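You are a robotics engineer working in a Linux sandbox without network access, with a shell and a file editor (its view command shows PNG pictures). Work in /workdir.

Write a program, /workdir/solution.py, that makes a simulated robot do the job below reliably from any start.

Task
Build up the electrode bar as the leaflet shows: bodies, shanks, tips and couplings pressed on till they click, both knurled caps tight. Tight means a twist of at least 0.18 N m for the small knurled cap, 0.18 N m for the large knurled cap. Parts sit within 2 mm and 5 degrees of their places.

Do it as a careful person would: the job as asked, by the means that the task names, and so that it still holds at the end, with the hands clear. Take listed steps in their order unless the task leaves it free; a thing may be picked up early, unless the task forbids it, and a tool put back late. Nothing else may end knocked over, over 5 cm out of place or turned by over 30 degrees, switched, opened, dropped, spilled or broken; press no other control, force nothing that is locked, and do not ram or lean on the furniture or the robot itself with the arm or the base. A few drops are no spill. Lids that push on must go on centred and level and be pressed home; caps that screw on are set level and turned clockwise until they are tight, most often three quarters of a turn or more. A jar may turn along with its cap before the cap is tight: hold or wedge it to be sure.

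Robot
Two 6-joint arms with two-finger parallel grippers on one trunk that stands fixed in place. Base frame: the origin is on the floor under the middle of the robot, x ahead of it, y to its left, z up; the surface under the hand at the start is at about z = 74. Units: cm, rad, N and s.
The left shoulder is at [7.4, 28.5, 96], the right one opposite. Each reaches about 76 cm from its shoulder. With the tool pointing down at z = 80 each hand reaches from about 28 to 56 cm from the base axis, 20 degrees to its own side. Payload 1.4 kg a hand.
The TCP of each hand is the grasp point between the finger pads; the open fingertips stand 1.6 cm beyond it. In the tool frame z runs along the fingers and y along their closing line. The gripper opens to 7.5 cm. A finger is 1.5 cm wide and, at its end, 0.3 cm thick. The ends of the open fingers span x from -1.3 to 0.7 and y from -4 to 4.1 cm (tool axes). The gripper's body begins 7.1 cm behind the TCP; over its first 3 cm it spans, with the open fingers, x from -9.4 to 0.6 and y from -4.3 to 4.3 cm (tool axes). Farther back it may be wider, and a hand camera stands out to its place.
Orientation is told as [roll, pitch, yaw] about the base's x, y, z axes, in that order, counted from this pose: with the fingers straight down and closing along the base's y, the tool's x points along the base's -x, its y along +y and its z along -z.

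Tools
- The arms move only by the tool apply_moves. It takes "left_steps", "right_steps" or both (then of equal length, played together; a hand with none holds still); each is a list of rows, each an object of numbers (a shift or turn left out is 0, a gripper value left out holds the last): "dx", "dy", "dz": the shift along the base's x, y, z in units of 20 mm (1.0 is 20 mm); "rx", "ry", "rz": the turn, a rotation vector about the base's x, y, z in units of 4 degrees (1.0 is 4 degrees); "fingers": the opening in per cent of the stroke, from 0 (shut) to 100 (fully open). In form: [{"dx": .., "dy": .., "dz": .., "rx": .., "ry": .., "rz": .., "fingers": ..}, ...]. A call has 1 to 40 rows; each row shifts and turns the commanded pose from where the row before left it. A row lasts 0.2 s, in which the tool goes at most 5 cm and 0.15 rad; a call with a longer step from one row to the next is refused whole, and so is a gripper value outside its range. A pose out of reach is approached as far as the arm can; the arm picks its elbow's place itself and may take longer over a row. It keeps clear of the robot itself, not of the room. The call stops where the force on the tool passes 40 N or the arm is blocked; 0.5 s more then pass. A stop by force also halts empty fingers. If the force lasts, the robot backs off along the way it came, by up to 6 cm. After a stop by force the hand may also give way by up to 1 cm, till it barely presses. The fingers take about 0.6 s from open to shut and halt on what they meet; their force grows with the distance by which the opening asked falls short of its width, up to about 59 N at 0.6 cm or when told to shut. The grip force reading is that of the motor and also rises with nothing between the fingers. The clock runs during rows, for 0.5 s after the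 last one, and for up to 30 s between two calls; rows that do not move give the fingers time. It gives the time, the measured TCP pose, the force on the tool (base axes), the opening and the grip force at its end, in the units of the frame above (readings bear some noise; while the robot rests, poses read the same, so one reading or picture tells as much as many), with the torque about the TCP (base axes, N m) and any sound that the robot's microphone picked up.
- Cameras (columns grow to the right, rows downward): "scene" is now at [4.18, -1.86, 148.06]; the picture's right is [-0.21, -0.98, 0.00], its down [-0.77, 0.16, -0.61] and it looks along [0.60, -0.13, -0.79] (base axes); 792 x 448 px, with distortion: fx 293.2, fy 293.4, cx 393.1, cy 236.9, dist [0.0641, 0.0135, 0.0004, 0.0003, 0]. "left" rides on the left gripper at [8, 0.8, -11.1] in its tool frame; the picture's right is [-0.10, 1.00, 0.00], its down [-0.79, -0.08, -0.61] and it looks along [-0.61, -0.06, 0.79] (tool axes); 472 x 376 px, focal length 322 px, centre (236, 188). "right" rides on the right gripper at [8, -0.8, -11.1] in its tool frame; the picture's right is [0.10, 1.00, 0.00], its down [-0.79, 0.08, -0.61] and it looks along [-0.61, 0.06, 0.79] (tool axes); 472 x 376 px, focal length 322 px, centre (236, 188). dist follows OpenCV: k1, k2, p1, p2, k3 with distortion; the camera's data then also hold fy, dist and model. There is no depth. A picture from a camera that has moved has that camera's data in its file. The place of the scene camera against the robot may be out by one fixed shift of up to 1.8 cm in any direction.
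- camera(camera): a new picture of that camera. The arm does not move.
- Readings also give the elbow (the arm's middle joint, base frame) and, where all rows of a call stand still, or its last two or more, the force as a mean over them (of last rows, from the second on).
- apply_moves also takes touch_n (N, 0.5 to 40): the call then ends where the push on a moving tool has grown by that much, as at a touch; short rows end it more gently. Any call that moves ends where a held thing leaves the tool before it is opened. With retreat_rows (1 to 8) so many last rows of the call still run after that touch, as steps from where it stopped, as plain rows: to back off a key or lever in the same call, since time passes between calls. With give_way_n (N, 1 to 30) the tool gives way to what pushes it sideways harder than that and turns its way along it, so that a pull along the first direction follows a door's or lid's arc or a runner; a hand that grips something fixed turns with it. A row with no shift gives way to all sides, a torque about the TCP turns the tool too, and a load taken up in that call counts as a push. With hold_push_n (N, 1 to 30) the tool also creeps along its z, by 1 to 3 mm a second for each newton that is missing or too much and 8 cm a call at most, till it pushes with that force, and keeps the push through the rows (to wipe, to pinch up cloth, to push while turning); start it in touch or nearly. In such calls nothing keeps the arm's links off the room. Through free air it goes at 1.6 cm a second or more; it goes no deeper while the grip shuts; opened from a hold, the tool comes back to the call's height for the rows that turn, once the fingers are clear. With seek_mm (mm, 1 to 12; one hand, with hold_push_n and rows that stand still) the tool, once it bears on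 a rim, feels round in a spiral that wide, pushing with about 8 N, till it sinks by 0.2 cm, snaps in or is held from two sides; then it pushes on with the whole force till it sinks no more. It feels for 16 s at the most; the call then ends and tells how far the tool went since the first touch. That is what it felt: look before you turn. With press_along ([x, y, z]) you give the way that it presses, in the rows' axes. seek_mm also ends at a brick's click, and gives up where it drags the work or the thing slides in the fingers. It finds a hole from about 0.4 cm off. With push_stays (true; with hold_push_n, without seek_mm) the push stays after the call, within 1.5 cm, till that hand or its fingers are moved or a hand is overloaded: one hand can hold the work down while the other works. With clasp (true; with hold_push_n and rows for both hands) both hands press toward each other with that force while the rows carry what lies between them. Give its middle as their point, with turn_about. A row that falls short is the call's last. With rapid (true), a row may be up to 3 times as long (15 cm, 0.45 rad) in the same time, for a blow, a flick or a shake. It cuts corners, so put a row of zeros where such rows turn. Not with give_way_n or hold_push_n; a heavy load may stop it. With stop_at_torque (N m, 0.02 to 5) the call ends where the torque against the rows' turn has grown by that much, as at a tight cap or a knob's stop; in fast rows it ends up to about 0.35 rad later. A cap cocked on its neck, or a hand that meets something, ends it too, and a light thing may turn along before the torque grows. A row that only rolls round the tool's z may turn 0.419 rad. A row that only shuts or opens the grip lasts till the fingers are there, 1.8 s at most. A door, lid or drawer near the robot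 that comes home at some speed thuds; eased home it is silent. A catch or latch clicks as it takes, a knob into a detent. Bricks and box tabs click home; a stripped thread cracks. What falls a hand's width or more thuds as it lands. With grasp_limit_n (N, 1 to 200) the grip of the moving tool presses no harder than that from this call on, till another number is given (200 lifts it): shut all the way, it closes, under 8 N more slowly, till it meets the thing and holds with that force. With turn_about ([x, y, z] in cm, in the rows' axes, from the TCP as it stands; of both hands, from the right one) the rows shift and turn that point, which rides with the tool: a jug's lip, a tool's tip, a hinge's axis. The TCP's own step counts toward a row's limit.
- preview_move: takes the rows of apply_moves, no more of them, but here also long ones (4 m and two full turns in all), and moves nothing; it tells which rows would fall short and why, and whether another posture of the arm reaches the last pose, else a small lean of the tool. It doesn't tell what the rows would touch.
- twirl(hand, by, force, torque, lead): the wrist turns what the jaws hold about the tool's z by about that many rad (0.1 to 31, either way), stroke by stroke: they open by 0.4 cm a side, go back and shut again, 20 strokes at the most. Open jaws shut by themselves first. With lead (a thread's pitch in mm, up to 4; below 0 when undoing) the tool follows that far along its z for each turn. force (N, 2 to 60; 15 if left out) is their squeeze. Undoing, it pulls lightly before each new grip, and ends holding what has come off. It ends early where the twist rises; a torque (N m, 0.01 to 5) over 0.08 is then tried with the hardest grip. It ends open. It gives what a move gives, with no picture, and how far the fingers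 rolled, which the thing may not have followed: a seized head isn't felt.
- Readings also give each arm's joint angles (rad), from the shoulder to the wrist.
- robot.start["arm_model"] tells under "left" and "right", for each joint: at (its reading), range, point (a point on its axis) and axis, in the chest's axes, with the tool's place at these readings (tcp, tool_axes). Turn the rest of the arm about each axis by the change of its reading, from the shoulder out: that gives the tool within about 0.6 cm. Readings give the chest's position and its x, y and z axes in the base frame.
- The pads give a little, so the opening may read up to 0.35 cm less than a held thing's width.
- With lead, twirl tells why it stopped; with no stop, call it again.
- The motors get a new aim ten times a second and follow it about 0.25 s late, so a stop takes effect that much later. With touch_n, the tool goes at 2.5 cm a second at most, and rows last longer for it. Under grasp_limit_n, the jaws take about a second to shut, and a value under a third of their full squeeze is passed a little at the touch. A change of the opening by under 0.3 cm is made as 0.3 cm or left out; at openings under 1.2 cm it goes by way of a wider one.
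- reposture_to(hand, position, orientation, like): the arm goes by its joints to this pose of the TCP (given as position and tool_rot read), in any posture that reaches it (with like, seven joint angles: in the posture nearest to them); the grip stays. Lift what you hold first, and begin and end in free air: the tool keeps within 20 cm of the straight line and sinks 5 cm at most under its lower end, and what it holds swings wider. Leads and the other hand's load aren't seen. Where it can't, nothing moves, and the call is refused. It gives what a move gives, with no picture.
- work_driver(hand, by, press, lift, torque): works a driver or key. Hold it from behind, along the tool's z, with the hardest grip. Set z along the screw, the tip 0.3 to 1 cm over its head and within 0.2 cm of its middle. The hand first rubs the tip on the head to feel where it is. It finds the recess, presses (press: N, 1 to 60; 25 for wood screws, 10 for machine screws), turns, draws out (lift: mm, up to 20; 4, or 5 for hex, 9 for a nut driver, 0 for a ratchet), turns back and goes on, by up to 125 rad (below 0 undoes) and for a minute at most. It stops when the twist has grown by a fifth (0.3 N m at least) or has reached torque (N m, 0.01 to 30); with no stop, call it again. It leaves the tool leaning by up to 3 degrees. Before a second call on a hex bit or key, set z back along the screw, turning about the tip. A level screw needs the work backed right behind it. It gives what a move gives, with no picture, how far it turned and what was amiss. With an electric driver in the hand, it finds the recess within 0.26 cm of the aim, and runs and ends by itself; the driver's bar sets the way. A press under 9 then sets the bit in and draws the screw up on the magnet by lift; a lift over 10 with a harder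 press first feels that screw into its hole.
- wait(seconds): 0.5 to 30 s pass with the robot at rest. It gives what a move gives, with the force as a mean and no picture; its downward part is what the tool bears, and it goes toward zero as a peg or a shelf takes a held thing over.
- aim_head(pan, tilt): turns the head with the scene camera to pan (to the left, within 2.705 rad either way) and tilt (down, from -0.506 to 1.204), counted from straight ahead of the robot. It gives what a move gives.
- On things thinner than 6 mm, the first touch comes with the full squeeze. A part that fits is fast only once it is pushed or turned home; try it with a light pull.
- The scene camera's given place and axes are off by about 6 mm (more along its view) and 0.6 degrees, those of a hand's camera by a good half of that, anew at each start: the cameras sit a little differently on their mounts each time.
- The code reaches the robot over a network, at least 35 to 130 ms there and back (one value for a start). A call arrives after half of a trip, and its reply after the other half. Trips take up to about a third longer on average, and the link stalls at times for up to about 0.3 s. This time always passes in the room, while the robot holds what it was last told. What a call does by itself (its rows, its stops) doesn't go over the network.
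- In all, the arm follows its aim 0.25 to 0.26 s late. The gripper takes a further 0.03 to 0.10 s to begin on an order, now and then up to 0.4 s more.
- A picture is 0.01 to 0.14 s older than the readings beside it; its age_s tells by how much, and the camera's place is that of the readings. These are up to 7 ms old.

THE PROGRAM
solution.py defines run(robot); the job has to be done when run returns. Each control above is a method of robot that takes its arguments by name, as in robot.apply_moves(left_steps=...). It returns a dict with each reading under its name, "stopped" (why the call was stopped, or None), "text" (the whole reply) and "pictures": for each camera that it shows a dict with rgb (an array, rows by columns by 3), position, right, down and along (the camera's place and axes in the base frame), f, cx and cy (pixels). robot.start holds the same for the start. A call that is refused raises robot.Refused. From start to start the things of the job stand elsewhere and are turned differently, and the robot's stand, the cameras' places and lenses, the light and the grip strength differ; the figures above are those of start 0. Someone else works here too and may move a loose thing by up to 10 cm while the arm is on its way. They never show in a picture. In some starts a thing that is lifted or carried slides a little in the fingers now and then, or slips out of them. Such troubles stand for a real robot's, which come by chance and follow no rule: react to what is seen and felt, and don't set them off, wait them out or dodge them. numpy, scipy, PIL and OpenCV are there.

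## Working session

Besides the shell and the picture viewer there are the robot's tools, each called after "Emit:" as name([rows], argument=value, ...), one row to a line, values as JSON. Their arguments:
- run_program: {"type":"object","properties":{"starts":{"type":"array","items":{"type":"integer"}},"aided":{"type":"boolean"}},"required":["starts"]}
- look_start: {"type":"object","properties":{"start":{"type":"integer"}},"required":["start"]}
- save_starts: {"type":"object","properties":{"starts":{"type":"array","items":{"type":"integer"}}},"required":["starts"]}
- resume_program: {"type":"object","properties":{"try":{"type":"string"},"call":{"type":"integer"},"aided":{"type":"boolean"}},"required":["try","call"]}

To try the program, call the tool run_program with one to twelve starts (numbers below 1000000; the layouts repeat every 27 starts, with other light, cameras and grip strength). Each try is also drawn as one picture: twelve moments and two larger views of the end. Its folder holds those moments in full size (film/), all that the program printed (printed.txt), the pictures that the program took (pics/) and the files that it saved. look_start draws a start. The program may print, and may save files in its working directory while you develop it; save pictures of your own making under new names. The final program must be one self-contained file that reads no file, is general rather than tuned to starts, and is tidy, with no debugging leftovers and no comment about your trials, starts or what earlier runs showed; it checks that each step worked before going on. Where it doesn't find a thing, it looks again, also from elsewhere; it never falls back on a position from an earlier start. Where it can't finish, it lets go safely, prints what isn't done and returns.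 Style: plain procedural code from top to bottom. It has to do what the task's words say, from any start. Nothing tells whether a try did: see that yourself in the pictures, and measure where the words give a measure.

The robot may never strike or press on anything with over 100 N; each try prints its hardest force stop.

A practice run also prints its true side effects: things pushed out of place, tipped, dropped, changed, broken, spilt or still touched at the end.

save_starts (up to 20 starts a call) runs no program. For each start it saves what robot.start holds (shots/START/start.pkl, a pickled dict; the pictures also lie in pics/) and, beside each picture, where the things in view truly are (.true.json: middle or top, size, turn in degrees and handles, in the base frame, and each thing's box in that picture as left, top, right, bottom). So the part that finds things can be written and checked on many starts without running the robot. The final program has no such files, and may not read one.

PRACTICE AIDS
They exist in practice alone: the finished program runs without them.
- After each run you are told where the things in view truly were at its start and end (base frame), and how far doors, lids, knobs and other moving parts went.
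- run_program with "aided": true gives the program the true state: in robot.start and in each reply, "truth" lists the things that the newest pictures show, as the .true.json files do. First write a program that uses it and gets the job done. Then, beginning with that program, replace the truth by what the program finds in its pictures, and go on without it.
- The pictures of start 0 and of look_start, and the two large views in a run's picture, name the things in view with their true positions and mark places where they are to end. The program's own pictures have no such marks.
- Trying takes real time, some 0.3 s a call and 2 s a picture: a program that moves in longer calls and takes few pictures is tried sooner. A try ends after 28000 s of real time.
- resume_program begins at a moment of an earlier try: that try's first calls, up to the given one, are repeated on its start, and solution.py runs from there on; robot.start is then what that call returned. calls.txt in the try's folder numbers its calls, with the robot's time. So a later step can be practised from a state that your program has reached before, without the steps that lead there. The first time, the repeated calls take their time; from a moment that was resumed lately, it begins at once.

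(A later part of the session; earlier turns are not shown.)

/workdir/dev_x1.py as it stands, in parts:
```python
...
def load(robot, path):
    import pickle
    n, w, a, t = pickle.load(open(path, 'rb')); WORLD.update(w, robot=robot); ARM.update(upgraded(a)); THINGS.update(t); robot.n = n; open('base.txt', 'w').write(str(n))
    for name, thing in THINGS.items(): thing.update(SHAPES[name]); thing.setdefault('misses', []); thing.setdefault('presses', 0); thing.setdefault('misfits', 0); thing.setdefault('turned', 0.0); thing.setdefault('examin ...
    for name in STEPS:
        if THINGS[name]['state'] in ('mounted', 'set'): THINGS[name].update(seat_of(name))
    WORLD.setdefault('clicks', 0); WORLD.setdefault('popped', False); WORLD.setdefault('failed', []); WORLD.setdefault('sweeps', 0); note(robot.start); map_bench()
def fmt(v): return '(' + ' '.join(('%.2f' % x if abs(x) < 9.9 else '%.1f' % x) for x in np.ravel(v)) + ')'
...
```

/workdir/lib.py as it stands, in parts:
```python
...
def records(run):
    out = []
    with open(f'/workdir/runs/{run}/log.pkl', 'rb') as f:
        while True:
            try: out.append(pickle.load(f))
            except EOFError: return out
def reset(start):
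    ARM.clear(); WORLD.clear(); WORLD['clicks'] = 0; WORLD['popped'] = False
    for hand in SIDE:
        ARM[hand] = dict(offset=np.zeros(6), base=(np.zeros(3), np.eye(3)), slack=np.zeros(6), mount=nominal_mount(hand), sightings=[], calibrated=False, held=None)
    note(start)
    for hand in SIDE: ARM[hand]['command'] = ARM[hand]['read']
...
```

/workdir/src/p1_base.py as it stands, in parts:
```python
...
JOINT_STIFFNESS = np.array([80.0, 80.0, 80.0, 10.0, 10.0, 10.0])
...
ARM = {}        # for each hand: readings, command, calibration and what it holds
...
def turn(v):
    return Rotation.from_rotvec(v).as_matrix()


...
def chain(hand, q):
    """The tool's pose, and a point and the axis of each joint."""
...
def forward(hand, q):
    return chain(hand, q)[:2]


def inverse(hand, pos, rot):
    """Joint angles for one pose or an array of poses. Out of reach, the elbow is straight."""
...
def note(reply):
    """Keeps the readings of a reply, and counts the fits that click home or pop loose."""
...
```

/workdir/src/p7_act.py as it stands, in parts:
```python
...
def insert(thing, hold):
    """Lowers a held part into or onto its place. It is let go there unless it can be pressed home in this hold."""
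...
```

```bash
cd /workdir; cat src/p4_room.py
```

```text
# ---------------------------------------------------------------------------------------------- room to move

MAP_CORNER, MAP_CELL, MAP_SIZE = np.array([10.0, -85.0]), 0.2, (450, 800)
MAP_RINGS = np.array([0, 0.2, 0.4, 0.6, 1.0, 1.4, 2.0])


def surface(piece, spacing):
    """Points spread over a convex piece."""
    shares = np.array([(i, j, 12 - i - j) for i in range(13) for j in range(13 - i)]) / 12
    points = np.vstack([piece, (shares @ piece[ConvexHull(piece).simplices]).reshape(-1, 3)])
    kept = []
    while len(points):
        kept.append(points[0])
        points = points[np.linalg.norm(points - points[0], axis=1) > 0.8 * spacing]
    return np.array(kept)


def hand_point_table():
    """Points on the shut hand: x, y, z, the side to which they open, and the room that they need."""
    rows = []
    for i, piece in enumerate(hand_pieces(0, True)):
        spacing, margin = (0.55, 0.12) if i < 2 else (1.2, 0.4) if i < 4 or i > 8 else (2.0, 0.7)
        rows += [(*point, (1 - 2 * (i % 2)) * (i < 6), margin) for point in surface(piece, spacing)]
    return np.array(rows)


HAND_POINTS = hand_point_table()


def hand_points(gap):
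    return HAND_POINTS[:, :3] + np.multiply.outer(gap, np.outer(HAND_POINTS[:, 3], [0, 0.5, 0])), HAND_POINTS[:, 4]


def carried(pos, rot, points):
    """Points given in a frame, for one pose of it or an array of poses."""
    return pos[..., None, :] + points @ np.swapaxes(rot, -1, -2)


def map_bench(without=()):
    """Maps the height of all that stands on the bench, and the highest within some distances."""
    heights = np.zeros(MAP_SIZE, np.float32)
    standing = [thing for thing in THINGS.values() if thing['state'] not in ('lost', 'held') and thing['name'] not in without]
    for piece in bar_pieces() + [piece for thing in standing for piece in pieces_of(dict(thing, sunk=0.0))]:
        cells = (piece[:, :2] - MAP_CORNER) / MAP_CELL
        low, high = np.clip([np.floor(cells.min(0)), np.ceil(cells.max(0)) + 1], 0, MAP_SIZE).astype(int)
        places = np.stack(np.meshgrid(*map(np.arange, low, high), indexing='ij'), -1) * MAP_CELL + MAP_CORNER
        sides, faces = ConvexHull(piece[:, :2]).equations, ConvexHull(piece).equations
        faces = faces[faces[:, 2] > 0.05]
        inside = (places @ sides[:, :2].T + sides[:, 2] < 0.05).all(-1)
        top = ((places @ faces[:, :2].T + faces[:, 3]) / -faces[:, 2]).min(-1)
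        window = heights[low[0]:high[0], low[1]:high[1]]
        window[:] = np.maximum(window, top * inside)
    WORLD['heights'] = np.stack([grown(heights, round(ring / MAP_CELL)) for ring in MAP_RINGS], -1)


def heights_at(points):
    index = np.clip(np.rint((points[..., :2] - MAP_CORNER) / MAP_CELL).astype(int), 0, np.array(MAP_SIZE) - 1)
    return index[..., 0], index[..., 1]


def in_sight(points, eyes):
    """Which points are not hidden from these eyes by what stands on the bench."""
    between = [points + step * unit(eyes - points) for step in (1.5, 3, 5)]
    return np.all([on_ray[..., 2] > WORLD['heights'][(*heights_at(on_ray), 0)] for on_ray in between], axis=0)


def room_of(points, margins):
    """For each point, how much more room it has than it needs: to the things, and to the bench."""
    rows, columns = heights_at(points)
    near = points[..., 2] < WORLD['heights'][rows, columns, -1] + 2
    above = points[near][:, 2:] - WORLD['heights'][rows[near], columns[near]]
    distance = np.full(near.shape, 2.0)
    distance[near] = np.hypot(np.maximum(above, 0), np.r_[0, MAP_RINGS[1:] + MAP_RINGS[:-1]] / 2).min(1) + 0.3 * np.minimum(above[:, 0], 0)
    return np.array([distance, points[..., 2] - TABLE]) - margins


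def hand_room(pos, rot, gap, load=None):
    points, margins = hand_points(gap)
    if load is not None:
        extra = carried(*load['grasp'], np.vstack(load['pieces'])[::3])
        points, margins = np.vstack([points, extra]), np.r_[margins, np.full(len(extra), 0.3)]
    return room_of(carried(pos, rot, points), margins).min(-1)


def motor_room(hand, pos, rot, q):
    """The spare room under the motor that stands out from the wrist."""
    link = about(2, -SIDE[hand] * q[..., 0]) @ about(1, q[..., 1:4].sum(-1))
    points = carried(pos - rot @ WRIST_TO_TCP, link, np.array(list(product((-5, -7.8), (-1.5, 1.5), [0]))))
    return (points[..., 2] - 3.7 - WORLD['heights'][(*heights_at(points), -1)]).min(-1)


def room_between_hands(pos, rot, gap, other_gap):
    """The spare room of a hand at poses given in the other hand's tool frame."""
    points, margins = hand_points(gap)
    points = carried(pos, rot, points).astype(np.float32)
    planes = [np.unique(ConvexHull(piece).equations.round(4), axis=0).astype(np.float32) for piece in hand_pieces(other_gap, True)]
    return (np.min([(points @ faces[:, :3].T + faces[:, 3]).max(-1) for faces in planes], axis=0) - margins).min(-1)


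def room_between_arms(hand, q, other_q):
    """The spare room between the arms' links."""
    links = []
    for name, angles in ((hand, q), (OTHER[hand], other_q)):
        _, rot, joints, _ = true_chain(name, angles)
        ends = np.vstack([joints[1:5], joints[4] + 6 * rot[:, 2]])
        links.append(np.vstack([np.linspace(a, b, 5) for a, b in zip(ends, ends[1:])]))
    return np.linalg.norm(links[0][:, None] - links[1], axis=2).min() - 13


def relative(frame, pos, rot):
    """Poses as seen from a frame."""
    return (pos - frame[0]) @ frame[1], frame[1].T @ rot


def compose(frame, pos, rot):
    return frame[0] + (frame[1] @ pos[..., None])[..., 0], frame[1] @ rot


def inverted(pos, rot):
    return -pos @ rot, rot.T


def backed(pos, rot, distance):
    """Tool poses drawn back along the fingers."""
    return pos - distance * rot[..., 2], rot


def room_on_the_way(hand, stations):
    """The spare room as the hand's joints move evenly from station to station."""
    arm, other = ARM[hand], ARM[OTHER[hand]]
    angles = [readings_for(hand, *station) for station in stations]
    angles = np.vstack([np.linspace(a, b, int(np.abs(b - a).max() / 0.04) + 2) for a, b in zip(angles, angles[1:])])
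    pos, rot = (np.array(column) for column in zip(*(true_chain(hand, q)[:2] for q in angles)))
    room = np.minimum(hand_room(pos, rot, arm['gap'], THINGS.get(arm['held'])).min(0), motor_room(hand, pos, rot, angles))
    if np.linalg.norm(pos - pose(OTHER[hand])[0], axis=1).min() < 50:
        room = np.minimum(room, room_between_hands(*relative(pose(OTHER[hand]), pos, rot), arm['gap'], other['gap']))
    return np.minimum(room, [room_between_arms(hand, q, other['q']) for q in angles])


def parking(hand):
    return np.array([20, 48 * SIDE[hand], 100.0]), tool_rotation(0.5 * SIDE[hand])


def lifted(hand, station):
    """Stations above or behind a station that the arm reaches, the nearest first."""
    pos, rot = station
    inward = unit(np.array([6, 30 * SIDE[hand], pos[2]]) - pos)
    options = [pos + shift for shift in (6 * UP, -6 * rot[:, 2], 6 * UP + 5 * inward, 12 * UP + 4 * inward, 10 * UP + 12 * inward)]
    return [[]] + [[(option, rot)] for option in options if ease(hand, option, rot) > -0.2]


def shunned(hand, pos, rot):
    """A cost for poses like those in which something has gone wrong."""
    return sum(3 * (np.linalg.norm((pos - at)[:, :2], axis=1) < 5) * np.exp(-2 * ((rot - turned) ** 2).sum((1, 2)))
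               for name, at, turned in WORLD['failed'] if name == hand)


def set_fingers(hand, gap):
    """Opens or shuts an empty hand, after drawing it back till the fingers have room for that."""
    gaps = np.linspace(ARM[hand]['gap'], gap, 6)
    for _ in range(4):
        if min(hand_room(*pose(hand), between)[0] for between in gaps) > 0.5:
            break
        must(move(hand, *backed(*pose(hand), 1.8), step=1.0))
    must(stay(hand, 1, gap))


def travel(hand, pos, rot, gap=None):
    """Takes the hand to a pose by a way that is clear."""
    WORLD['aim'] = (hand, pos, rot)
    if gap is not None and abs(gap - ARM[hand]['gap']) > 0.3:
        set_fingers(hand, gap)
    arm, start, goal = ARM[hand], pose(hand), (pos, rot)
    home = [(np.array([30, 22 * SIDE[hand], 96.0]), tool_rotation(-0.3 * SIDE[hand]))]
    ways = [first + between + last for between in ([], home) for first in lifted(hand, start) for last in lifted(hand, goal)]
    best = (-np.inf, [], 0.0)
    for way in sorted(ways, key=lambda way: len(way) + 3 * any(station is home[0] for station in way)):
        room = room_on_the_way(hand, [start, *way, goal])
        ramp = 0.15 * np.arange(len(room))
        needed = np.minimum(1.25, np.minimum(room[0] + ramp, room[-1] + ramp[::-1]))
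        best = max(best, ((room - needed).min(), way, (room - np.minimum(needed, 0.4 * needed)).min()), key=lambda option: option[0])
        if best[0] > -0.1:
            break
    if best[2] < -0.35:
        raise Trouble(f'the {hand} hand has no clear way')
    angles = [arm['q']] + [readings_for(hand, *station) for station in (*best[1], goal)]
    arm['trim'] = np.zeros(6)
    must(play(hand, [step for a, b in zip(angles, angles[1:]) for step in jointwise(hand, a, b)] + [command_for(hand, angles[-1])]))
    arrive(hand, angles[-1], np.clip(angles[-1] - angles[-2], -JOINT_LAG, JOINT_LAG))


def park(hand):
    if np.linalg.norm(pose(hand)[0] - parking(hand)[0]) > 4:
        travel(hand, *parking(hand))


def viewpoint(hand, points, distance, earlier=(), gap=0.0):
    """The tool pose from which the hand's camera shows these points best, and from another side than before."""
    yaw, lean, roll, ray = (a.ravel() for a in np.meshgrid(np.arange(-160, 161, 16), np.arange(-24, 49, 12), (-15, 0, 15), (0.25, 0.45)))
    rot = tool_rotation(*np.radians([yaw, lean, roll]))
    rays = (rot @ np.stack([-np.sin(ray), 0 * ray, np.cos(ray)], -1)[..., None])[..., 0]
    mount, target = ARM[hand]['mount'], points.mean(0)
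    rot, rays, far = np.tile(rot, (3, 1, 1)), np.tile(rays, (3, 1)), np.repeat([1, 1.25, 1.6], len(rot))
    eyes = target - distance * far[:, None] * rays
    pos = eyes - rot @ mount[0]
    reached = (ease(hand, pos, rot) > 0.2) & (pos[:, 0] > 20)
    pos, rot, rays, far, eyes = (a[reached] for a in (pos, rot, rays, far, eyes))
    camera = dict(WORLD['lens'][hand], pos=mount[0], rot=mount[1])
    mask = grown(paint(np.zeros(camera['size'], np.uint8), camera, hand_pieces(gap, False)), 10)
    shown = unmasked(framed(mask), project(camera, (points - pos[:, None]) @ rot)) & in_sight(points, eyes[:, None])
    cost = 5 * (1 - shown.mean(1)) + 2 * (far - 1) + 3 * np.maximum(0.8 + rays[:, 2], 0) + shunned(hand, pos, rot)
    cost += 0.15 * np.linalg.norm(readings_for(hand, pos, rot) - ARM[hand]['q'], axis=1)
    for view in earlier:
        cost += 1.2 * np.exp(-(np.linalg.norm(rays - unit(target - view['pos']), axis=1) / 0.4) ** 2)
        cost += 0.5 * np.exp(-(np.linalg.norm(rot[:, :, 1] - view['tools'][view['name']][1][:, 1], axis=1) / 0.7) ** 2) if view['name'] == hand else 0
    for i in np.argsort(cost)[:200]:
        if min(hand_room(pos[i], rot[i], max(gap, 3), THINGS.get(ARM[hand]['held']))) > 1.0 and pos[i][2] > TABLE + 7:
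            return pos[i], rot[i]
    raise Trouble(f'the {hand} hand finds no place to look from')
```

```bash
cd /workdir; cat src/p5_plan.py
```

```text
# ---------------------------------------------------------------------------------------------- planning

BACK_OFF = 3.5
REGRIP_COST = 2.0
CHANCE = np.random.default_rng(0)
SLANTS = np.radians([0, 10, 20, 30, 40, 48, 55, 68, 90, 112, 125, 138, -12, -25, -40, -48, -55, -68, -90, -112, -125, -138])
ALL_ROUND, LEVEL = np.radians(np.arange(0, 360, 10)), np.radians([90, -90])
PAD = np.array([[0.5, 0, 1.6], [-0.65, 0, 1.6], [-3.1, 0, -1.2], [0.6, 0, -1.2]])


def grip_drum(thing):
    """The stretch of a part that the fingers take: its low end, its high end and its radius."""
    return thing['drums'][-1] - [0, 0.4, 0] if 'pin' in thing['name'] else max(thing['drums'], key=lambda drum: drum[2])


def grasps_of(thing):
    """The ways to hold a part: its pose in the tool frame, the slant of its axis there, and a cost."""
    low, high, radius = grip_drum(thing)
    axis_points = np.arange(low + 0.025, high, 0.05)
    grasps = []
    for slant in SLANTS:
        rot = about(1, slant + np.pi)
        across = rot[:, 0] * np.sign(rot[2, 0])
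        overhang = ((PAD[:2] - [-0.15, 0, 1.6]) @ across).max()
        steep = abs(slant) > 0.8
        for beyond in np.unique(np.minimum((0.85, 0.6, 0.3), thing['radius'] - 0.15)) if steep else (0.7,):
            options = []
            for level in np.arange(high + 0.2, low - 0.1, -max(0.25, (high - low) / 12)):
                pos = np.array([-0.15, 0, 1.6 - ((beyond - overhang) / across[2] if steep else 0.62)]) - level * rot[:, 2]
                x, _, z = (pos + axis_points[:, None] * rot[:, 2]).T
                touching = axis_points[(z < 1.6) & (x < 0.5) & (x > -0.6 - 0.9 * (1.55 - z))]
                clear = 'pin' not in thing['name'] or ((PAD - pos) @ rot[:, 2]).min() > low + 0.35
                if len(touching) >= (12 if radius > 0.5 else 6) and touching.max() - level < 2.6 and clear:
                    cost = 2.5 * max(0, 1.35 - 0.05 * len(touching))
                    cost += steep * (0.2 * abs(touching.mean() - thing['length'] / 2) + 2 * max(0.7 - beyond, 0))
                    options.append(dict(pose=(pos, rot), slant=slant, level=level, width=2 * radius, cost=cost))
            if options:
                best = int(np.argmin([option['cost'] + 0.01 * abs(option['level'] - high + 1.2) for option in options]))
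                grasps += [options[i] for i in sorted({0, best // 3, 2 * best // 3, best, (best + len(options)) // 2})]
    return grasps


def present_grasp(thing):
    return dict(pose=thing['grasp'], slant=np.inf, level=0.0, width=ARM[holder_of(thing)]['gap'] + 0.1, cost=0.0)


def askew(grasp):
    return abs(grasp[1][1, 2]) > 0.2


def holds(hand, places, grasps, lift, turns=ALL_ROUND, dip=0.0):
    """For each place of a part, each grasp and each turn round its axis: the cost, the tool's pose and the opening.

    The hand must be able to lift the part by so much, and its shut fingers must have room to dip by so much.
    In the grasp that it has now, the fingertips may meet the bench a little before the part does.
    """
    frames = np.array([place['rot'] if place['rot'][2, 2] > 0.9 else axis_frame(place['rot'][:, 2]) for place in places])[:, None, None] @ about(2, turns)
    shift, spin = (np.array(column)[:, None] for column in zip(*(inverted(*grasp['pose']) for grasp in grasps)))
    pos, rot = compose((np.array([place['pos'] for place in places])[:, None, None], frames), shift, spin)
    cost, gaps = np.full(pos.shape[:3], np.inf), np.zeros(pos.shape[:3])
    index = np.nonzero((rot[..., 2, 2] < -0.5) & (np.abs(rot[..., 2, 1]) < 0.4))
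    spare_reach = np.minimum(ease(hand, pos[index], rot[index]), ease(hand, pos[index] + lift * UP, rot[index]) + 0.1)
    index, spare_reach = tuple(i[spare_reach > 0] for i in index), spare_reach[spare_reach > 0]
    p, r, width = pos[index], rot[index], np.array([grasp['width'] for grasp in grasps])[index[1]]
    leeway = np.array([0.6 * np.isinf(grasp['slant']) for grasp in grasps])[index[1]]
    base = 2 * np.maximum(1 - spare_reach, 0) ** 2 + 2 * (1 + r[:, 2, 2]) + 6 * r[:, 2, 1] ** 2 + shunned(hand, p, r)
    todo = np.ones(len(p), bool)
    for spare, extra in ((1.3, 0), (0.7, 0.8)):
        gap = np.maximum(width + spare, 1.3)
        things, bench = np.full((2, len(p)), -1.0)
        things[todo], bench[todo] = hand_room(p[todo], r[todo], gap[todo])
        scrape, bench = 3 * np.maximum(0.25 - bench, 0), bench + leeway
        clear = (things > 0) & (bench > 0)
        things[clear] = np.minimum(things[clear], hand_room(*backed(p[clear], r[clear], 0.5 * BACK_OFF), gap[clear])[0])
        things[clear] = np.minimum(things[clear], hand_room(p[clear] - dip * UP, r[clear], width[clear])[0] + 0.15)
        total = base + extra + 5 * np.maximum(0.6 - things, 0) ** 2 + scrape
        better = (things > 0) & (bench > 0) & (total < cost[index])
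        chosen = tuple(i[better] for i in index)
        cost[chosen], gaps[chosen] = total[better], gap[better]
        todo = (np.minimum(things, 3 * bench) > -0.4) & (np.minimum(things, 3 * bench) < 0.3)
    return dict(hand=hand, grasps=grasps, cost=cost + np.array([[grasp['cost']] for grasp in grasps]), pos=pos, rot=rot, gap=gaps)


def hold_in(table, place, grasp, turn_index=None):
    """One hold out of a table, at its best turn unless one is given."""
    at = place, grasp, table['cost'][place, grasp].argmin() if turn_index is None else turn_index
    return dict(hand=table['hand'], grasp=table['grasps'][grasp], cost=table['cost'][at], gap=table['gap'][at],
                tool=(table['pos'][at], table['rot'][at]))


def skin_of(thing):
    return carried(thing['pos'], thing['rot'], np.vstack([surface(piece, 0.3) for piece in thing['pieces']]))


def rate_grips(thing, pos, rot, _):
    """For tool poses round a part: the cost of shutting the fingers there, the spare room, the centred place and the width."""
    x, y, z = np.moveaxis((skin_of(thing) - pos[:, None]) @ rot, -1, 0)
    between = (z < 1.6) & (x < 0.7) & (x > -0.85 - 0.9 * (1.6 - z))
    sides = np.array([(y * between).min(1), (y * between).max(1)])
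    pos, width = pos + sides.mean(0)[:, None] * rot[..., 1], np.ptp(sides, axis=0)
    room = np.min([hand_room(pos, rot, width + 0.8)[0], *hand_room(*backed(pos, rot, 2), width + 0.8), STROKE - 0.8 - width], axis=0)
    skew = np.arcsin(np.minimum(np.abs(rot[..., 1] @ thing['rot'][:, 2]), 1))
    cost = 2 * np.sin(2 * skew) + (0.5 + 20 * abs(thing['rot'][2, 2])) * skew + 6 * rot[:, 2, 1] ** 2
    return cost + 30 * np.maximum(-0.1 - hand_room(pos, rot, width)[1], 0), room, pos, width


def rate_pushes(thing, pos, rot, shift):
    """The same for shut fingers that go along a part's axis. They should be square to it, and not lead with their slanted backs."""
    room = np.min([hand_room(pos + share * shift, rot, 0.0) for share in np.linspace(0, 1, 4)], axis=(0, 1))
    ahead = unit(shift) @ rot
    return 8 * ahead[:, 2] ** 2 + 2 * np.maximum(-ahead[:, 0], 0), room, pos, np.zeros(len(pos))


def bred(hand, thing, levels, shift, rate):
    """The best hold that comes of random ones, from which the hand can go on by a shift.

    Each is the tool's yaw, lean and roll, a point of the part's axis between two levels, and that point's place on the pads.
    """
    low, high = np.array([(-4, -0.6, -0.8, levels[0], -1.0, -0.3), (4, 1.15, 0.8, levels[1], 0.4, 1.2)])
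    tries = CHANCE.uniform(low, high, (60000, 6))
    for scatter in (0.06, 0.04, 0.03, 0.02, 0.01, 0):
        rot = tool_rotation(*tries[:, :3].T)
        pos = thing['pos'] + tries[:, 3:4] * thing['rot'][:, 2] - tries[:, 4:5] * rot[..., 0] - (1.6 - tries[:, 5:]) * rot[..., 2]
        spare_reach = np.minimum(ease(hand, pos, rot), ease(hand, pos + shift, rot))
        kept = np.flatnonzero(spare_reach > -0.3)[:2500]
        if not len(kept):
            return dict(cost=np.inf)
        tries, rot, spare_reach = tries[kept], rot[kept], spare_reach[kept]
        cost, room, pos, width = rate(thing, pos[kept], rot, shift)
        depth = np.min([tries[:, 5], 0.5 - tries[:, 4], (tries[:, 4] + 0.6 + 0.9 * tries[:, 5]) / 1.35], axis=0)
        depth += 0.4 * ((width > thing['length']) | (width == 0))
        cost += 2 * np.maximum(1 - spare_reach, 0) ** 2 + 30 * np.maximum(0.35 - spare_reach, 0) + 20 * np.maximum(0.6 - depth, 0) ** 2
        cost += 8 * np.maximum(0.5 - room, 0) ** 2 + 30 * np.maximum(-room, 0)
        cost += 0.3 * np.abs(tries[:, 3] - np.mean(levels)) + shunned(hand, pos, rot)
        order = np.argsort(cost)[:60]
        tries = np.vstack([tries[order], np.clip(CHANCE.normal(np.tile(tries[order], (25, 1)), scatter * (high - low)), low, high)])
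    i = order[0]
    print('  bred', rate.__name__, hand, 'cost %.1f reach %.2f room %.2f depth %.2f width %.1f' % (cost[i], spare_reach[i], room[i], depth[i], width[i]), fmt(np.degrees(tries[0, :3])), fmt(tries[0, 3:]))  #D
    grasp = dict(pose=relative((pos[i], rot[i]), thing['pos'], thing['rot']), slant=np.nan, level=tries[0, 3], width=width[i])
    possible = room[i] > -0.11 and spare_reach[i] > 0.15 and depth[i] > 0.08
    return dict(hand=hand, grasp=grasp, cost=cost[i] if possible else np.inf, gap=width[i] + 0.8, tool=(pos[i], rot[i]))


def cheapest(options):
    return min(options, key=lambda option: option['cost'])


def rough_hold(thing):
    """A hold that only serves to get a part out of a tight spot or in from afar. It may be askew or by the ends."""
    low, high, _ = grip_drum(thing)
    levels = max(low, thing['sunk']) + 0.4, high - 0.4
    return cheapest(bred(hand, thing, levels, lift_of(thing) * UP, rate_grips) for hand in ARM)


def sliding_hold(thing, distance):
    """Where the shut fingers stand to slide a lying part along its axis. The cost is mostly that of taking it afterwards."""
    along = np.sign(distance) * thing['rot'][:, 2]
    if min(room_of(skin_of(thing) + step * along, 0.0)[0].min() for step in np.arange(1, abs(distance) + 1)) < 0:
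        return dict(cost=np.inf)
    behind, shift = -2.0 if distance > 0 else thing['length'] + 2, (abs(distance) + 1.5) * along
    hold = cheapest(bred(hand, thing, (behind, behind), shift, rate_pushes) for hand in ARM)
    return dict(hold, shift=shift, cost=1 + hold['cost'] / 2 + rough_hold(dict(thing, pos=thing['pos'] + abs(distance) * along))['cost'])


def free_places(thing):
    """The part at poses in which it could rest on the bench with room round it, and a cost for each."""
    grid = np.stack(np.meshgrid(np.arange(27, 68, 3.0), np.arange(-57, 57, 3.0)), -1).reshape(-1, 2)
    inside = -(grid @ WORLD['floor'][:, :2].T + WORLD['floor'][:, 2]).max(1)
    taken = cv2.distanceTransform((WORLD['heights'][..., 0] == 0).astype(np.uint8), cv2.DIST_L2, 3) * MAP_CELL
    room = taken[heights_at(grid)] - thing['length'] / 2
    costs = 0.2 * np.maximum(5 - inside, 0) + 0.25 * np.maximum(4 - room, 0) + 0.008 * np.linalg.norm(grid - middle_of(thing)[:2], axis=1)
    spots = [i for i in np.argsort(costs) if inside[i] > 0 and room[i] > 1.5][:90]
    if not spots:
        raise Trouble(f"there is no free place for the {thing['name']}")
    rests = [(rot, height, 3.0 * stands(thing)) for rot, height in thing['rests'][1::2]]
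    rests += [(about(2, yaw), thing['length'] / 2, 0.0) for yaw in ALL_ROUND[:18:2] if stands(thing)]
    places = [placed(thing, np.r_[grid[i], TABLE + height], rot) for i in spots for rot, height, _ in rests]
    return places, np.array([costs[i] + extra for i in spots for *_, extra in rests])


def lever(pos, rot):
    """How far the wrist's first joint is to the side of a tool that pushes down."""
    return np.linalg.norm((rot @ (WRIST_TO_TCP + [0, 0, WRIST]))[..., :2], axis=-1)


def pressing_hold(thing):
    """The hold in which a part on the bar is best pushed down."""
    map_bench([thing['name']])
    grasps, options = [grasp for grasp in grasps_of(thing) if abs(grasp['slant']) < 0.9], []
    for hand in ARM:
        table = holds(hand, [thing], grasps, 0, dip=0.6)
        table['cost'] += 0.25 * lever(table['pos'], table['rot'])
        options.append(hold_in(table, 0, table['cost'][0].min(1).argmin()))
    return cheapest(options)


def turning_hold(thing):
    """The hold from which a cap is best turned clockwise, and the angle of the stroke."""
    map_bench([thing['name']])
    grasps, options = [grasp for grasp in grasps_of(thing) if abs(grasp['slant']) < 0.6], []
    for hand in ARM:
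        table = holds(hand, [thing], grasps, 0, dip=0.6)
        for steps in (3, 6, 9, 12):
            worst = np.max([np.roll(table['cost'][0], i, 1) for i in range(steps + 1)], axis=0)
            worst += np.array([[2 * abs(grasp['slant']) + 12 / steps] for grasp in grasps])
            hold = hold_in(table, 0, *np.unravel_index(worst.argmin(), worst.shape))
            options.append((dict(hold, cost=worst.min()), ALL_ROUND[steps]))
    return min(options, key=lambda option: option[0]['cost'])


def lift_of(thing):
    """How far a part must be lifted to come free."""
    seat = seat_of(thing['name'])
    return 2 + (seat['entries'][0] if np.linalg.norm((thing['pos'] - seat['pos'])[:2]) < 1 else thing['sunk'])


def plan(thing, seat, holder):
    """The next leg of the cheapest way to get a part to its seat: the hold that takes it, the one that leaves it, and where."""
    map_bench([thing['name']])
    grasps = grasps_of(thing) + ([present_grasp(thing)] if holder else [])
    picks = [holds(hand, [thing], grasps, lift_of(thing)) for hand in ARM]
    rise, dip = (0.0, 0.4) if STEPS[thing['name']][3] else (0.5, 0.4) if 'tube' in thing['name'] else (0.4, 0.0)
    finals = [holds(hand, [dict(seat, pos=seat['pos'] + rise * UP)], grasps, seat['entries'][0] + 1.5, dip=dip) for hand in ARM]
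    pick_cost, final_cost = (np.array([table['cost'][0].min(1) for table in tables]) for tables in (picks, finals))
    if holder:
        pick_cost[:] = np.inf
        pick_cost[list(ARM).index(holder), -1] = 0
        final_cost[:, -1] += np.inf if askew(thing['grasp']) else 0
    h, g = np.unravel_index(np.argmin(pick_cost + final_cost), pick_cost.shape)
    best = dict(cost=pick_cost[h, g] + final_cost[h, g], pick=hold_in(picks[h], 0, g), drop=hold_in(finals[h], 0, g), place=None)
    onward = final_cost.min()
    if best['cost'] > pick_cost.min() + onward + REGRIP_COST + 1:
        places, place_cost = free_places(thing)
        resting = np.min([holds(hand, places[::13], grasps, 2, LEVEL)['cost'].min((0, 2)) for hand in ARM], axis=0)
        slants = np.array([grasp['slant'] for grasp in grasps])
        scores = [np.where(slants == slant, cost + np.minimum(resting, 20), np.inf) for cost in (*pick_cost, *final_cost) for slant in set(slants)]
        useful = sorted({int(score.argmin()) for score in scores if np.isfinite(score.min())})
        tables = [holds(hand, places, [grasps[g] for g in useful], 2, LEVEL) for hand in ARM]
        rest_cost = np.array([table['cost'].min(2) for table in tables])
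        to_go = (rest_cost + final_cost[:, None, useful]).min((0, 2))
        for _ in range(3):
            leaving = rest_cost + (to_go + place_cost)[:, None] + REGRIP_COST
            to_go = np.minimum(to_go, (rest_cost + leaving.min(1, keepdims=True)).min((0, 2)))
        total, onward = leaving + pick_cost[:, None, useful], (to_go + place_cost).min()
        h, p, g = np.unravel_index(np.argmin(total), total.shape)
        if total[h, p, g] < best['cost']:
            best = dict(cost=total[h, p, g], pick=hold_in(picks[h], 0, useful[g]), drop=hold_in(tables[h], p, g), place=places[p])
    if not holder and best['cost'] > onward + 8:
        rough = rough_hold(thing)
        if rough['cost'] > 9 and abs(thing['rot'][2, 2]) < 0.3:
            rough = cheapest([rough, sliding_hold(thing, 6), sliding_hold(thing, -6)])
        if rough['cost'] + onward + REGRIP_COST + 3 < best['cost']:
            best.update(cost=rough['cost'], pick=rough)
    return best
```

```bash
cd /workdir; cat > tmp/jq.py <<'E'
import sys; sys.path.insert(0,'/workdir')
from lib import *
run,a,b=sys.argv[1],int(sys.argv[2]),int(sys.argv[3])
R=records(run)
for i in range(a,b+1):
    n,k,r=R[i]
    h=[a for a in k if 'steps' in a]
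    if not h: continue
    s=h[0][:-6]
    print(i,s[0],np.round(r[s+'_joint angles'],3),'F',fmt(r[s+'_force']), [l for l in r['text'].split('\n') if 'reach' in l][:1])
E
python3 tmp/jq.py 048_start57 941 983 | cut -c1-260; python3 - <<'E'
import pickle
S=pickle.load(open('/workdir/shots/0/start.pkl','rb'))
for j in S['arm_model']['left']['joints'] if 'joints' in S['arm_model']['left'] else S['arm_model']['left'].items(): print(j)
E
```

```text
941 r [-0.79  0.01  0.    1.75  1.44  1.58 -0.29] F (-0.90 -1.30 -0.60) []
942 l [0.54 1.08 0.   0.44 1.28 1.52 1.76] F (-11.4 6.60 -7.20) ['left hand out of reach, approached as far as the arm can: row 20 (row 20: joint 4 at its end (1 is at the shoulder); short by 2.1 cm and 0.017 rad)']
943 l [0.54 1.08 0.   0.45 1.23 1.52 1.76] F (-9.40 5.40 -8.10) []
944 l [0.55 1.06 0.   0.58 1.34 1.52 1.78] F (8.50 -4.90 -2.50) ['left hand out of reach, approached as far as the arm can: row 4 (row 4: joint 4 at its end (1 is at the shoulder); short by 0.7 cm and 0.035 rad)']
945 l [0.56 1.01 0.   0.65 1.36 1.5  1.8 ] F (2.50 -2.50 -1.70) ['left hand out of reach, approached as far as the arm can: row 2 (row 2: joint 4 at its end (1 is at the shoulder); short by 1.0 cm and 0.052 rad)']
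946 l [0.57 1.02 0.   0.68 1.37 1.49 1.82] F (-13.3 8.50 -5.60) []
947 l [0.56 1.03 0.   0.67 1.36 1.5  1.81] F (-1.70 1.30 -2.60) []
948 l [0.56 1.04 0.   0.67 1.36 1.5  1.82] F (-2.20 1.00 -4.50) []
949 l [0.56 1.04 0.   0.67 1.36 1.5  1.81] F (-3.50 2.50 -6.50) []
950 l [0.56 1.04 0.   0.68 1.37 1.5  1.82] F (-0.50 0.40 -2.00) []
952 l [0.57 1.03 0.   0.72 1.35 1.5  1.82] F (6.10 -3.20 2.20) []
953 l [0.57 1.04 0.   0.7  1.36 1.5  1.83] F (10.3 -5.40 0.70) []
954 l [0.57 1.04 0.   0.7  1.36 1.5  1.83] F (-1.30 1.30 -0.50) []
955 l [0.57 1.03 0.   0.73 1.34 1.5  1.82] F (1.80 0.90 -0.20) []
956 l [0.57 1.04 0.   0.71 1.36 1.5  1.82] F (-0.50 1.70 -1.10) []
957 l [0.57 1.04 0.   0.69 1.36 1.5  1.82] F (5.80 -2.80 0.70) []
958 l [0.57 1.02 0.   0.78 1.29 1.5  1.82] F (5.20 -2.40 2.00) []
959 l [0.57 1.04 0.   0.76 1.31 1.5  1.81] F (-1.00 1.90 -1.30) []
960 l [0.57 1.03 0.   0.78 1.29 1.5  1.82] F (2.90 -0.10 -0.20) []
961 l [0.57 1.03 0.   0.77 1.3  1.5  1.82] F (6.20 -2.40 0.70) []
962 l [0.57 1.03 0.   0.77 1.3  1.5  1.82] F (12.8 -6.50 2.90) []
963 l [0.57 1.03 0.   0.77 1.3  1.51 1.81] F (1.30 0.00 -0.30) []
964 l [0.57 1.03 0.   0.77 1.27 1.51 1.82] F (0.20 2.80 0.50) []
965 l [0.56 1.   0.   0.85 1.22 1.52 1.84] F (3.50 -3.50 8.30) []
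966 l [0.56 1.   0.   0.86 1.21 1.52 1.84] F (4.20 -3.50 12.6) []
967 l [0.56 1.   0.   0.86 1.21 1.52 1.85] F (0.10 0.00 14.9) []
968 l [0.56 1.02 0.   0.85 1.2  1.52 1.85] F (-1.00 -0.80 18.2) []
969 l [0.56 1.02 0.   0.84 1.21 1.52 1.85] F (-0.40 -0.90 23.9) []
970 l [0.57 1.03 0.   0.85 1.2  1.52 1.86] F (2.80 -2.60 26.0) []
971 l [0.56 1.   0.   0.86 1.19 1.5  1.86] F (-4.30 3.00 1.60) []
972 l [0.57 1.03 0.   0.78 1.24 1.52 1.83] F (0.30 -1.10 2.00) []
973 l [0.57 1.06 0.   0.78 1.26 1.53 1.83] F (-2.50 3.40 1.20) []
974 l [0.58 1.1  0.   0.62 1.33 1.55 1.84] F (-11.1 6.70 -3.50) []
977 l [0.59 1.13 0.   0.56 1.3  1.55 1.73] F (-11.5 8.90 0.00) []
978 l [0.59 1.13 0.   0.57 1.3  1.55 1.66] F (7.50 -4.80 4.50) []
979 l [0.58 1.33 0.   0.27 1.42 1.47 1.29] F (-18.3 16.3 8.90) []
980 l [0.58 1.33 0.   0.2  1.49 1.5  1.35] F (-1.60 1.50 -5.00) []
981 l [0.59 1.33 0.   0.19 1.57 1.52 1.42] F (-2.10 2.30 -5.10) []
983 l [0.59 1.19 0.   0.24 1.52 1.52 1.43] F (0.60 0.40 0.90) []
('at', [0.81647, 0.39113, 0.0, 1.38806, 1.35839, 1.57516, 0.81437])
('range', [[-2.58309, 3.01942], [-1.53589, 2.05949], [0.0, 0.0], [0.03491, 3.05433], [-1.53589, 1.53589], [0.03491, 3.10669], [-2.05949, 2.05949]])
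('point', [[6.0, 30.0, -4.09], [7.37, 28.54, 0.0], [7.37, 28.54, 0.0], [14.26, 21.2, 24.41], [31.52, 2.83, 25.2], [34.25, -0.07, 17.82], [31.57, 2.81, 14.27]])
('axis', [[0.0, 0.0, -1.0], [0.7288, 0.6848, 0.0], [0.0, 0.0, 0.0], [0.7288, 0.6848, 0.0], [0.7288, 0.6848, 0.0], [0.6848, -0.7288, 0.0039], [-0.0058, -0.0001, 1.0]])
('slides', [False, False, False, False, False, False, False])
('tcp', [27.24, 2.82, 1.15])
('tool_axes', [[-1.0, 0.0021, -0.0058], [0.0021, 1.0, 0.0001], [0.0058, 0.0001, -1.0]])
```

View /workdir/start0/pics/000_scene.png

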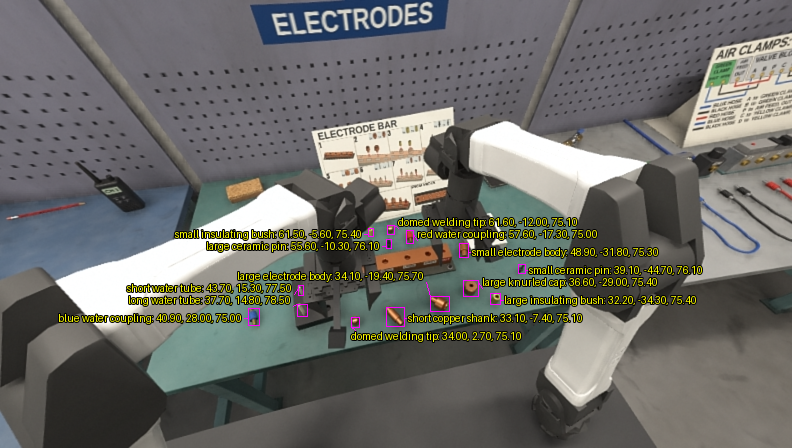

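```bash
cd /workdir; cat > tmp/jc.py <<'E'
import sys; sys.path.insert(0,'/workdir')
from lib import *
run,a,b=sys.argv[1],int(sys.argv[2]),int(sys.argv[3])
R=records(run); reset(R[0][2])
cmd={h:ARM[h]['read'] for h in ARM}
for i in range(1,b+1):
    n,k,r=R[i]; note(r)
    h=[x for x in k if 'steps' in x]
    if not h: continue
    s=h[0][:-6]; p,m=cmd[s]
    for x in k[h[0]]:
        p=p+2*np.array([x['dx'],x['dy'],x['dz']]); m=turn(np.radians(4*np.array([x['rx'],x['ry'],x['rz']])))@m
    cmd[s]=(p,m)
    if i<a: continue
    q=ARM[s]['q']; pos,rot,pts,ax=chain(s,q)
    tau=np.cross(ax,pos-pts)@ARM[s]['force']/100+ax@np.array(r[s+'_moment'])
    qc=q-tau/JOINT_STIFFNESS
    print(i,s[0],'q',np.round(q,2),'tau',np.round(tau,1),'cmd',fmt(forward(s,qc)[0]),'sum',fmt(p),np.round(inverse(s,p,m),2))
    if 'reach' in r['text'] and len(sys.argv)>4: print(r['text'])
E
python3 tmp/jc.py 048_start57 936 983 | cut -c1-260; python3 tmp/jc.py 048_start57 942 942 v | cut -c1-700
```

```text
936 r q [ 0.55  0.58  1.68  0.24  1.48 -0.11] tau [ 0.   0.2  0.4  0.2 -0.   0. ] cmd (48.4 -2.60 85.5) sum (47.3 -2.38 82.6) [0.54 0.68 1.58 0.61 1.66 2.06]
937 r q [ 0.54  0.47  1.75  0.29  1.47 -0.12] tau [ 0.5 -0.2 -0.7 -0.5 -0.2  0.1] cmd (45.3 -5.64 86.7) sum (45.7 -3.83 85.6) [0.53 0.55 1.68 0.64 1.65 2.04]
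939 r q [-0.79  0.01  1.75  1.44  1.58 -0.29] tau [ 0.1  0.1 -0.  -0.1 -0.2  0.1] cmd (19.8 -46.6 100.1) sum (19.9 -45.7 97.9) [-0.82  0.05  1.8   1.66  1.84  1.9 ]
940 r q [-0.79  0.01  1.75  1.44  1.58 -0.29] tau [ 0.1  0.1 -0.1 -0.2 -0.1  0. ] cmd (19.8 -46.3 100.1) sum (19.9 -45.7 97.9) [-0.82  0.05  1.8   1.66  1.84  1.9 ]
941 r q [-0.79  0.01  1.75  1.44  1.58 -0.29] tau [-0.3  0.1  0.  -0.1  0.3 -0.1] cmd (20.6 -45.9 100.0) sum (20.0 -45.5 97.9) [-0.81  0.05  1.8   1.67  1.84  1.91]
942 l q [0.54 1.08 0.43 1.29 1.52 1.76] tau [ 0.8  2.8  2.7  2.   0.1 -0.7] cmd (57.7 -6.29 99.6) sum (48.7 -3.49 95.1) [0.59 1.13 0.24 1.7  1.56 1.83]
943 l q [0.54 1.08 0.44 1.24 1.53 1.76] tau [ 0.7  3.1  2.5  1.4  0.1 -0.7] cmd (57.3 -6.21 99.1) sum (48.7 -3.49 95.1) [0.59 1.13 0.24 1.7  1.56 1.83]
944 l q [0.55 1.06 0.57 1.34 1.52 1.78] tau [-0.6 -0.4 -2.3 -3.3  0.3  0.3] cmd (42.3 0.92 89.0) sum (42.6 -1.49 91.7) [0.61 1.21 0.24 1.92 1.52 1.87]
945 l q [0.56 1.02 0.64 1.37 1.5  1.8 ] tau [ 0.3 -0.3 -1.1 -1.7  0.   0. ] cmd (44.6 -0.35 89.6) sum (40.2 -1.95 91.7) [0.63 1.22 0.24 1.99 1.48 1.89]
946 l q [0.57 1.02 0.68 1.37 1.49 1.82] tau [ 0.8  2.8  3.7  2.8  0.3 -0.7] cmd (53.4 -6.91 94.6) sum (39.2 -2.53 90.9) [0.65 1.24 0.24 2.02 1.46 1.91]
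947 l q [0.56 1.03 0.67 1.37 1.5  1.81] tau [-0.   0.4  0.1 -0.5  0.1 -0.1] cmd (46.4 -2.17 88.8) sum (39.6 -1.83 90.4) [0.64 1.25 0.24 2.02 1.48 1.9 ]
948 l q [0.56 1.04 0.67 1.36 1.5  1.82] tau [ 0.3  1.4  0.7 -0.4  0.2 -0.2] cmd (47.0 -2.53 89.5) sum (39.5 -2.07 90.5) [0.64 1.25 0.24 2.02 1.47 1.91]
949 l q [0.57 1.04 0.67 1.37 1.5  1.81] tau [ 0.   2.4  1.5  0.   0.4 -0.2] cmd (47.8 -3.46 90.7) sum (39.5 -2.00 90.4) [0.64 1.25 0.24 2.02 1.48 1.9 ]
950 l q [0.56 1.04 0.68 1.37 1.5  1.82] tau [-0.   0.1 -0.2 -0.7  0.1 -0.1] cmd (45.7 -1.71 88.1) sum (39.5 -2.10 90.4) [0.64 1.25 0.24 2.02 1.47 1.9 ]
952 l q [0.57 1.03 0.71 1.35 1.5  1.82] tau [-0.6 -1.8 -2.3 -1.8 -0.   0.2] cmd (42.2 0.06 85.9) sum (39.3 -2.57 88.5) [0.65 1.29 0.24 1.99 1.47 1.9 ]
953 l q [0.57 1.04 0.7  1.36 1.51 1.83] tau [-1.1 -1.5 -2.9 -3.   0.2  0.4] cmd (39.5 1.22 86.6) sum (39.2 -2.48 88.5) [0.65 1.29 0.24 1.99 1.47 1.9 ]
954 l q [0.57 1.04 0.71 1.36 1.5  1.83] tau [-0.1  0.3  0.4  0.3  0.1 -0.1] cmd (47.5 -3.08 87.9) sum (39.1 -2.62 88.5) [0.65 1.29 0.24 1.99 1.47 1.89]
955 l q [0.57 1.03 0.73 1.34 1.5  1.82] tau [-1.  -0.1 -0.3 -0.3  0.3  0.1] cmd (45.4 -2.86 87.4) sum (39.0 -2.66 88.5) [0.65 1.29 0.24 1.99 1.47 1.89]
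956 l q [0.57 1.04 0.71 1.36 1.51 1.82] tau [-0.6  0.5  0.4  0.2  0.3  0. ] cmd (46.9 -3.41 88.1) sum (38.9 -2.71 88.5) [0.66 1.29 0.24 1.99 1.47 1.88]
957 l q [0.57 1.05 0.69 1.37 1.51 1.82] tau [-0.7 -1.  -1.7 -1.6  0.1  0.2] cmd (42.8 -0.50 86.5) sum (38.9 -2.77 88.6) [0.66 1.29 0.24 1.99 1.47 1.88]
958 l q [0.57 1.03 0.77 1.29 1.5  1.82] tau [-0.8 -1.7 -2.1 -1.6  0.1  0.3] cmd (42.6 -0.46 84.6) sum (38.8 -2.79 86.8) [0.66 1.32 0.24 1.96 1.47 1.88]
959 l q [0.57 1.04 0.76 1.31 1.5  1.82] tau [-0.5  0.7  0.7  0.3  0.2 -0.1] cmd (47.4 -3.67 87.0) sum (38.8 -2.90 87.1) [0.66 1.32 0.24 1.96 1.46 1.88]
960 l q [0.57 1.04 0.77 1.3  1.5  1.82] tau [-0.9 -0.2 -0.6 -0.7  0.3  0.2] cmd (44.7 -2.36 85.8) sum (39.0 -3.05 87.1) [0.66 1.31 0.24 1.95 1.46 1.88]
961 l q [0.57 1.04 0.76 1.3  1.5  1.82] tau [-1.  -1.  -1.7 -1.6  0.2  0.3] cmd (42.5 -0.87 85.1) sum (38.9 -3.11 87.1) [0.66 1.31 0.24 1.95 1.46 1.88]
962 l q [0.57 1.03 0.77 1.3  1.5  1.82] tau [-1.5 -2.8 -4.1 -3.4  0.2  0.6] cmd (37.9 1.77 84.6) sum (39.0 -3.18 87.1) [0.66 1.31 0.24 1.95 1.46 1.88]
963 l q [0.57 1.03 0.76 1.3  1.51 1.82] tau [-0.4 -0.1 -0.3 -0.4  0.2  0. ] cmd (45.7 -2.47 86.0) sum (39.0 -3.23 87.1) [0.66 1.31 0.24 1.95 1.46 1.88]
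964 l q [0.57 1.03 0.77 1.27 1.51 1.82] tau [-1.2 -0.3 -0.   0.1  0.3 -0. ] cmd (46.8 -3.98 86.1) sum (39.0 -3.23 87.1) [0.66 1.31 0.24 1.95 1.46 1.88]
965 l q [0.57 1.   0.84 1.22 1.52 1.84] tau [ 0.3 -4.6 -3.5 -1.3 -0.5  0.2] cmd (43.7 1.12 81.6) sum (38.4 -0.49 83.3) [0.64 1.39 0.24 1.97 1.51 1.92]
966 l q [0.57 1.   0.86 1.21 1.52 1.85] tau [ 0.2 -6.9 -4.9 -1.6 -0.6  0.2] cmd (42.3 2.19 79.8) sum (37.8 0.32 81.3) [0.64 1.44 0.24 1.97 1.53 1.93]
967 l q [0.57 1.   0.86 1.2  1.52 1.85] tau [-0.  -7.5 -4.2 -0.5 -0.6  0. ] cmd (44.8 0.59 79.1) sum (37.2 0.99 79.8) [0.64 1.47 0.24 1.98 1.54 1.94]
968 l q [0.57 1.02 0.85 1.21 1.52 1.85] tau [ 0.7 -9.  -4.9 -0.3 -1.  -0. ] cmd (45.3 1.47 77.5) sum (36.6 1.70 78.3) [0.64 1.45 0.36 1.92 1.55 1.94]
969 l q [0.57 1.03 0.84 1.21 1.52 1.85] tau [  0.6 -11.9  -6.6  -0.5  -1.3  -0. ] cmd (43.8 2.77 75.2) sum (36.0 2.44 76.9) [0.64 1.45 0.45 1.88 1.57 1.95]
970 l q [0.57 1.03 0.85 1.2  1.52 1.86] tau [  0.2 -13.2  -7.8  -1.2  -1.2   0.1] cmd (41.4 3.99 74.2) sum (35.5 3.00 75.9) [0.64 1.45 0.49 1.86 1.58 1.95]
971 l q [0.56 1.   0.86 1.19 1.5  1.86] tau [ 0.2 -0.3  0.8  1.2 -0.1 -0.3] cmd (50.7 -4.20 86.4) sum (35.0 3.58 74.8) [0.64 1.46 0.53 1.84 1.59 1.96]
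972 l q [0.57 1.03 0.78 1.25 1.52 1.83] tau [ 0.3 -1.  -0.7 -0.2 -0.3  0.1] cmd (47.6 -1.87 84.7) sum (34.3 3.89 74.5) [0.66 1.55 0.37 1.95 1.62 1.95]
973 l q [0.57 1.06 0.77 1.26 1.53 1.83] tau [-0.6 -0.1  0.7  1.   0.1 -0.1] cmd (49.4 -4.23 85.2) sum (34.3 3.89 74.5) [0.66 1.55 0.37 1.95 1.62 1.95]
974 l q [0.58 1.1  0.61 1.33 1.55 1.84] tau [ 0.8  2.5  3.2  2.6  0.  -0.6] cmd (55.1 -6.75 91.5) sum (34.5 3.48 77.2) [0.67 1.57 0.24 2.07 1.62 1.96]
977 l q [0.59 1.14 0.56 1.3  1.55 1.73] tau [ 0.1 -0.5  1.1  1.5  0.1 -0.6] cmd (52.5 -6.66 87.5) sum (35.6 2.83 77.2) [0.67 1.56 0.24 2.05 1.63 1.98]
978 l q [0.59 1.14 0.56 1.31 1.55 1.66] tau [-0.4 -3.6 -3.6 -2.7 -0.1  0.3] cmd (42.1 0.22 83.1) sum (35.3 2.71 78.7) [0.67 1.53 0.24 2.08 1.63 1.99]
979 l q [0.58 1.32 0.3  1.4  1.47 1.29] tau [-0.7 -5.5 -1.6  1.8  0.1 -1.2] cmd (50.3 -7.05 80.5) sum (35.1 2.57 80.3) [0.68 1.5  0.24 2.12 1.62 1.99]
980 l q [0.58 1.31 0.24 1.46 1.5  1.35] tau [-0.   2.9  1.8  0.7  0.3 -0.2] cmd (49.8 -5.83 88.6) sum (35.0 2.92 82.5) [0.67 1.46 0.24 2.15 1.63 1.99]
981 l q [0.59 1.28 0.3  1.51 1.52 1.43] tau [-0.3  3.1  2.   0.9  0.3 -0.1] cmd (48.9 -5.55 88.7) sum (34.7 3.23 83.9) [0.66 1.43 0.24 2.2  1.6  2.04]
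983 l q [0.59 1.19 0.24 1.52 1.52 1.43] tau [-0.4 -0.6 -0.4 -0.2  0.1  0. ] cmd (47.4 -4.06 91.2) sum (34.4 3.42 86.0) [0.66 1.39 0.24 2.23 1.6  2.04]
942 l q [0.54 1.08 0.43 1.29 1.52 1.76] tau [ 0.8  2.8  2.7  2.   0.1 -0.7] cmd (57.7 -6.29 99.6) sum (48.7 -3.49 95.1) [0.59 1.13 0.24 1.7  1.56 1.83]
time: 1521.0
left_position: [53.36, -4.26, 93.82]
left_tool_rot: [-0.333, 0.108, 1.197]
left_force: [-11.4, 6.6, -7.2]
left_moment: [-0.78, -1.35, 0.0]
left_finger_gap: 3.31
left_grasp_force: 0.1
left_joint angles: [0.539, 1.077, 0.0, 0.436, 1.281, 1.524, 1.763]
left_elbow: [27.7, 17.0, 108.52]
left hand out of reach, approached as far as the arm can: row 20 (row 20: joint 4 at its end (1 is at the shoulder); short by 2.1 cm and 0.017 rad)
right_position: [20.38, -46.47, 99.93]
right_tool_rot: [0.007, 0.063, -0.497]
right_force: [-0.3, 0.1, -0.1]
right_moment: [0.03, 0.0, 0.0]
right_finger_gap: 3.26
right_grasp_force: 0.1
right_joint angles: [-0.787, 0.012, 0.0, 1.749, 1.442, 1.583, -0.288]
right_elbow: [7.61, -31.71, 122.41]
left joints allow a turn about the tool's z of: [0.0, -0.175]
chest position: [-0.0, -0.0, 96.02]
chest axes: [[1.0, -0.0001, 0.0], [0.0001, 1.0, 0.0], [0.0, 0.0, 1.0]]
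head pan, tilt: [-0.101, 0.977]
stops so far: 1, the hardest at 40 N
```

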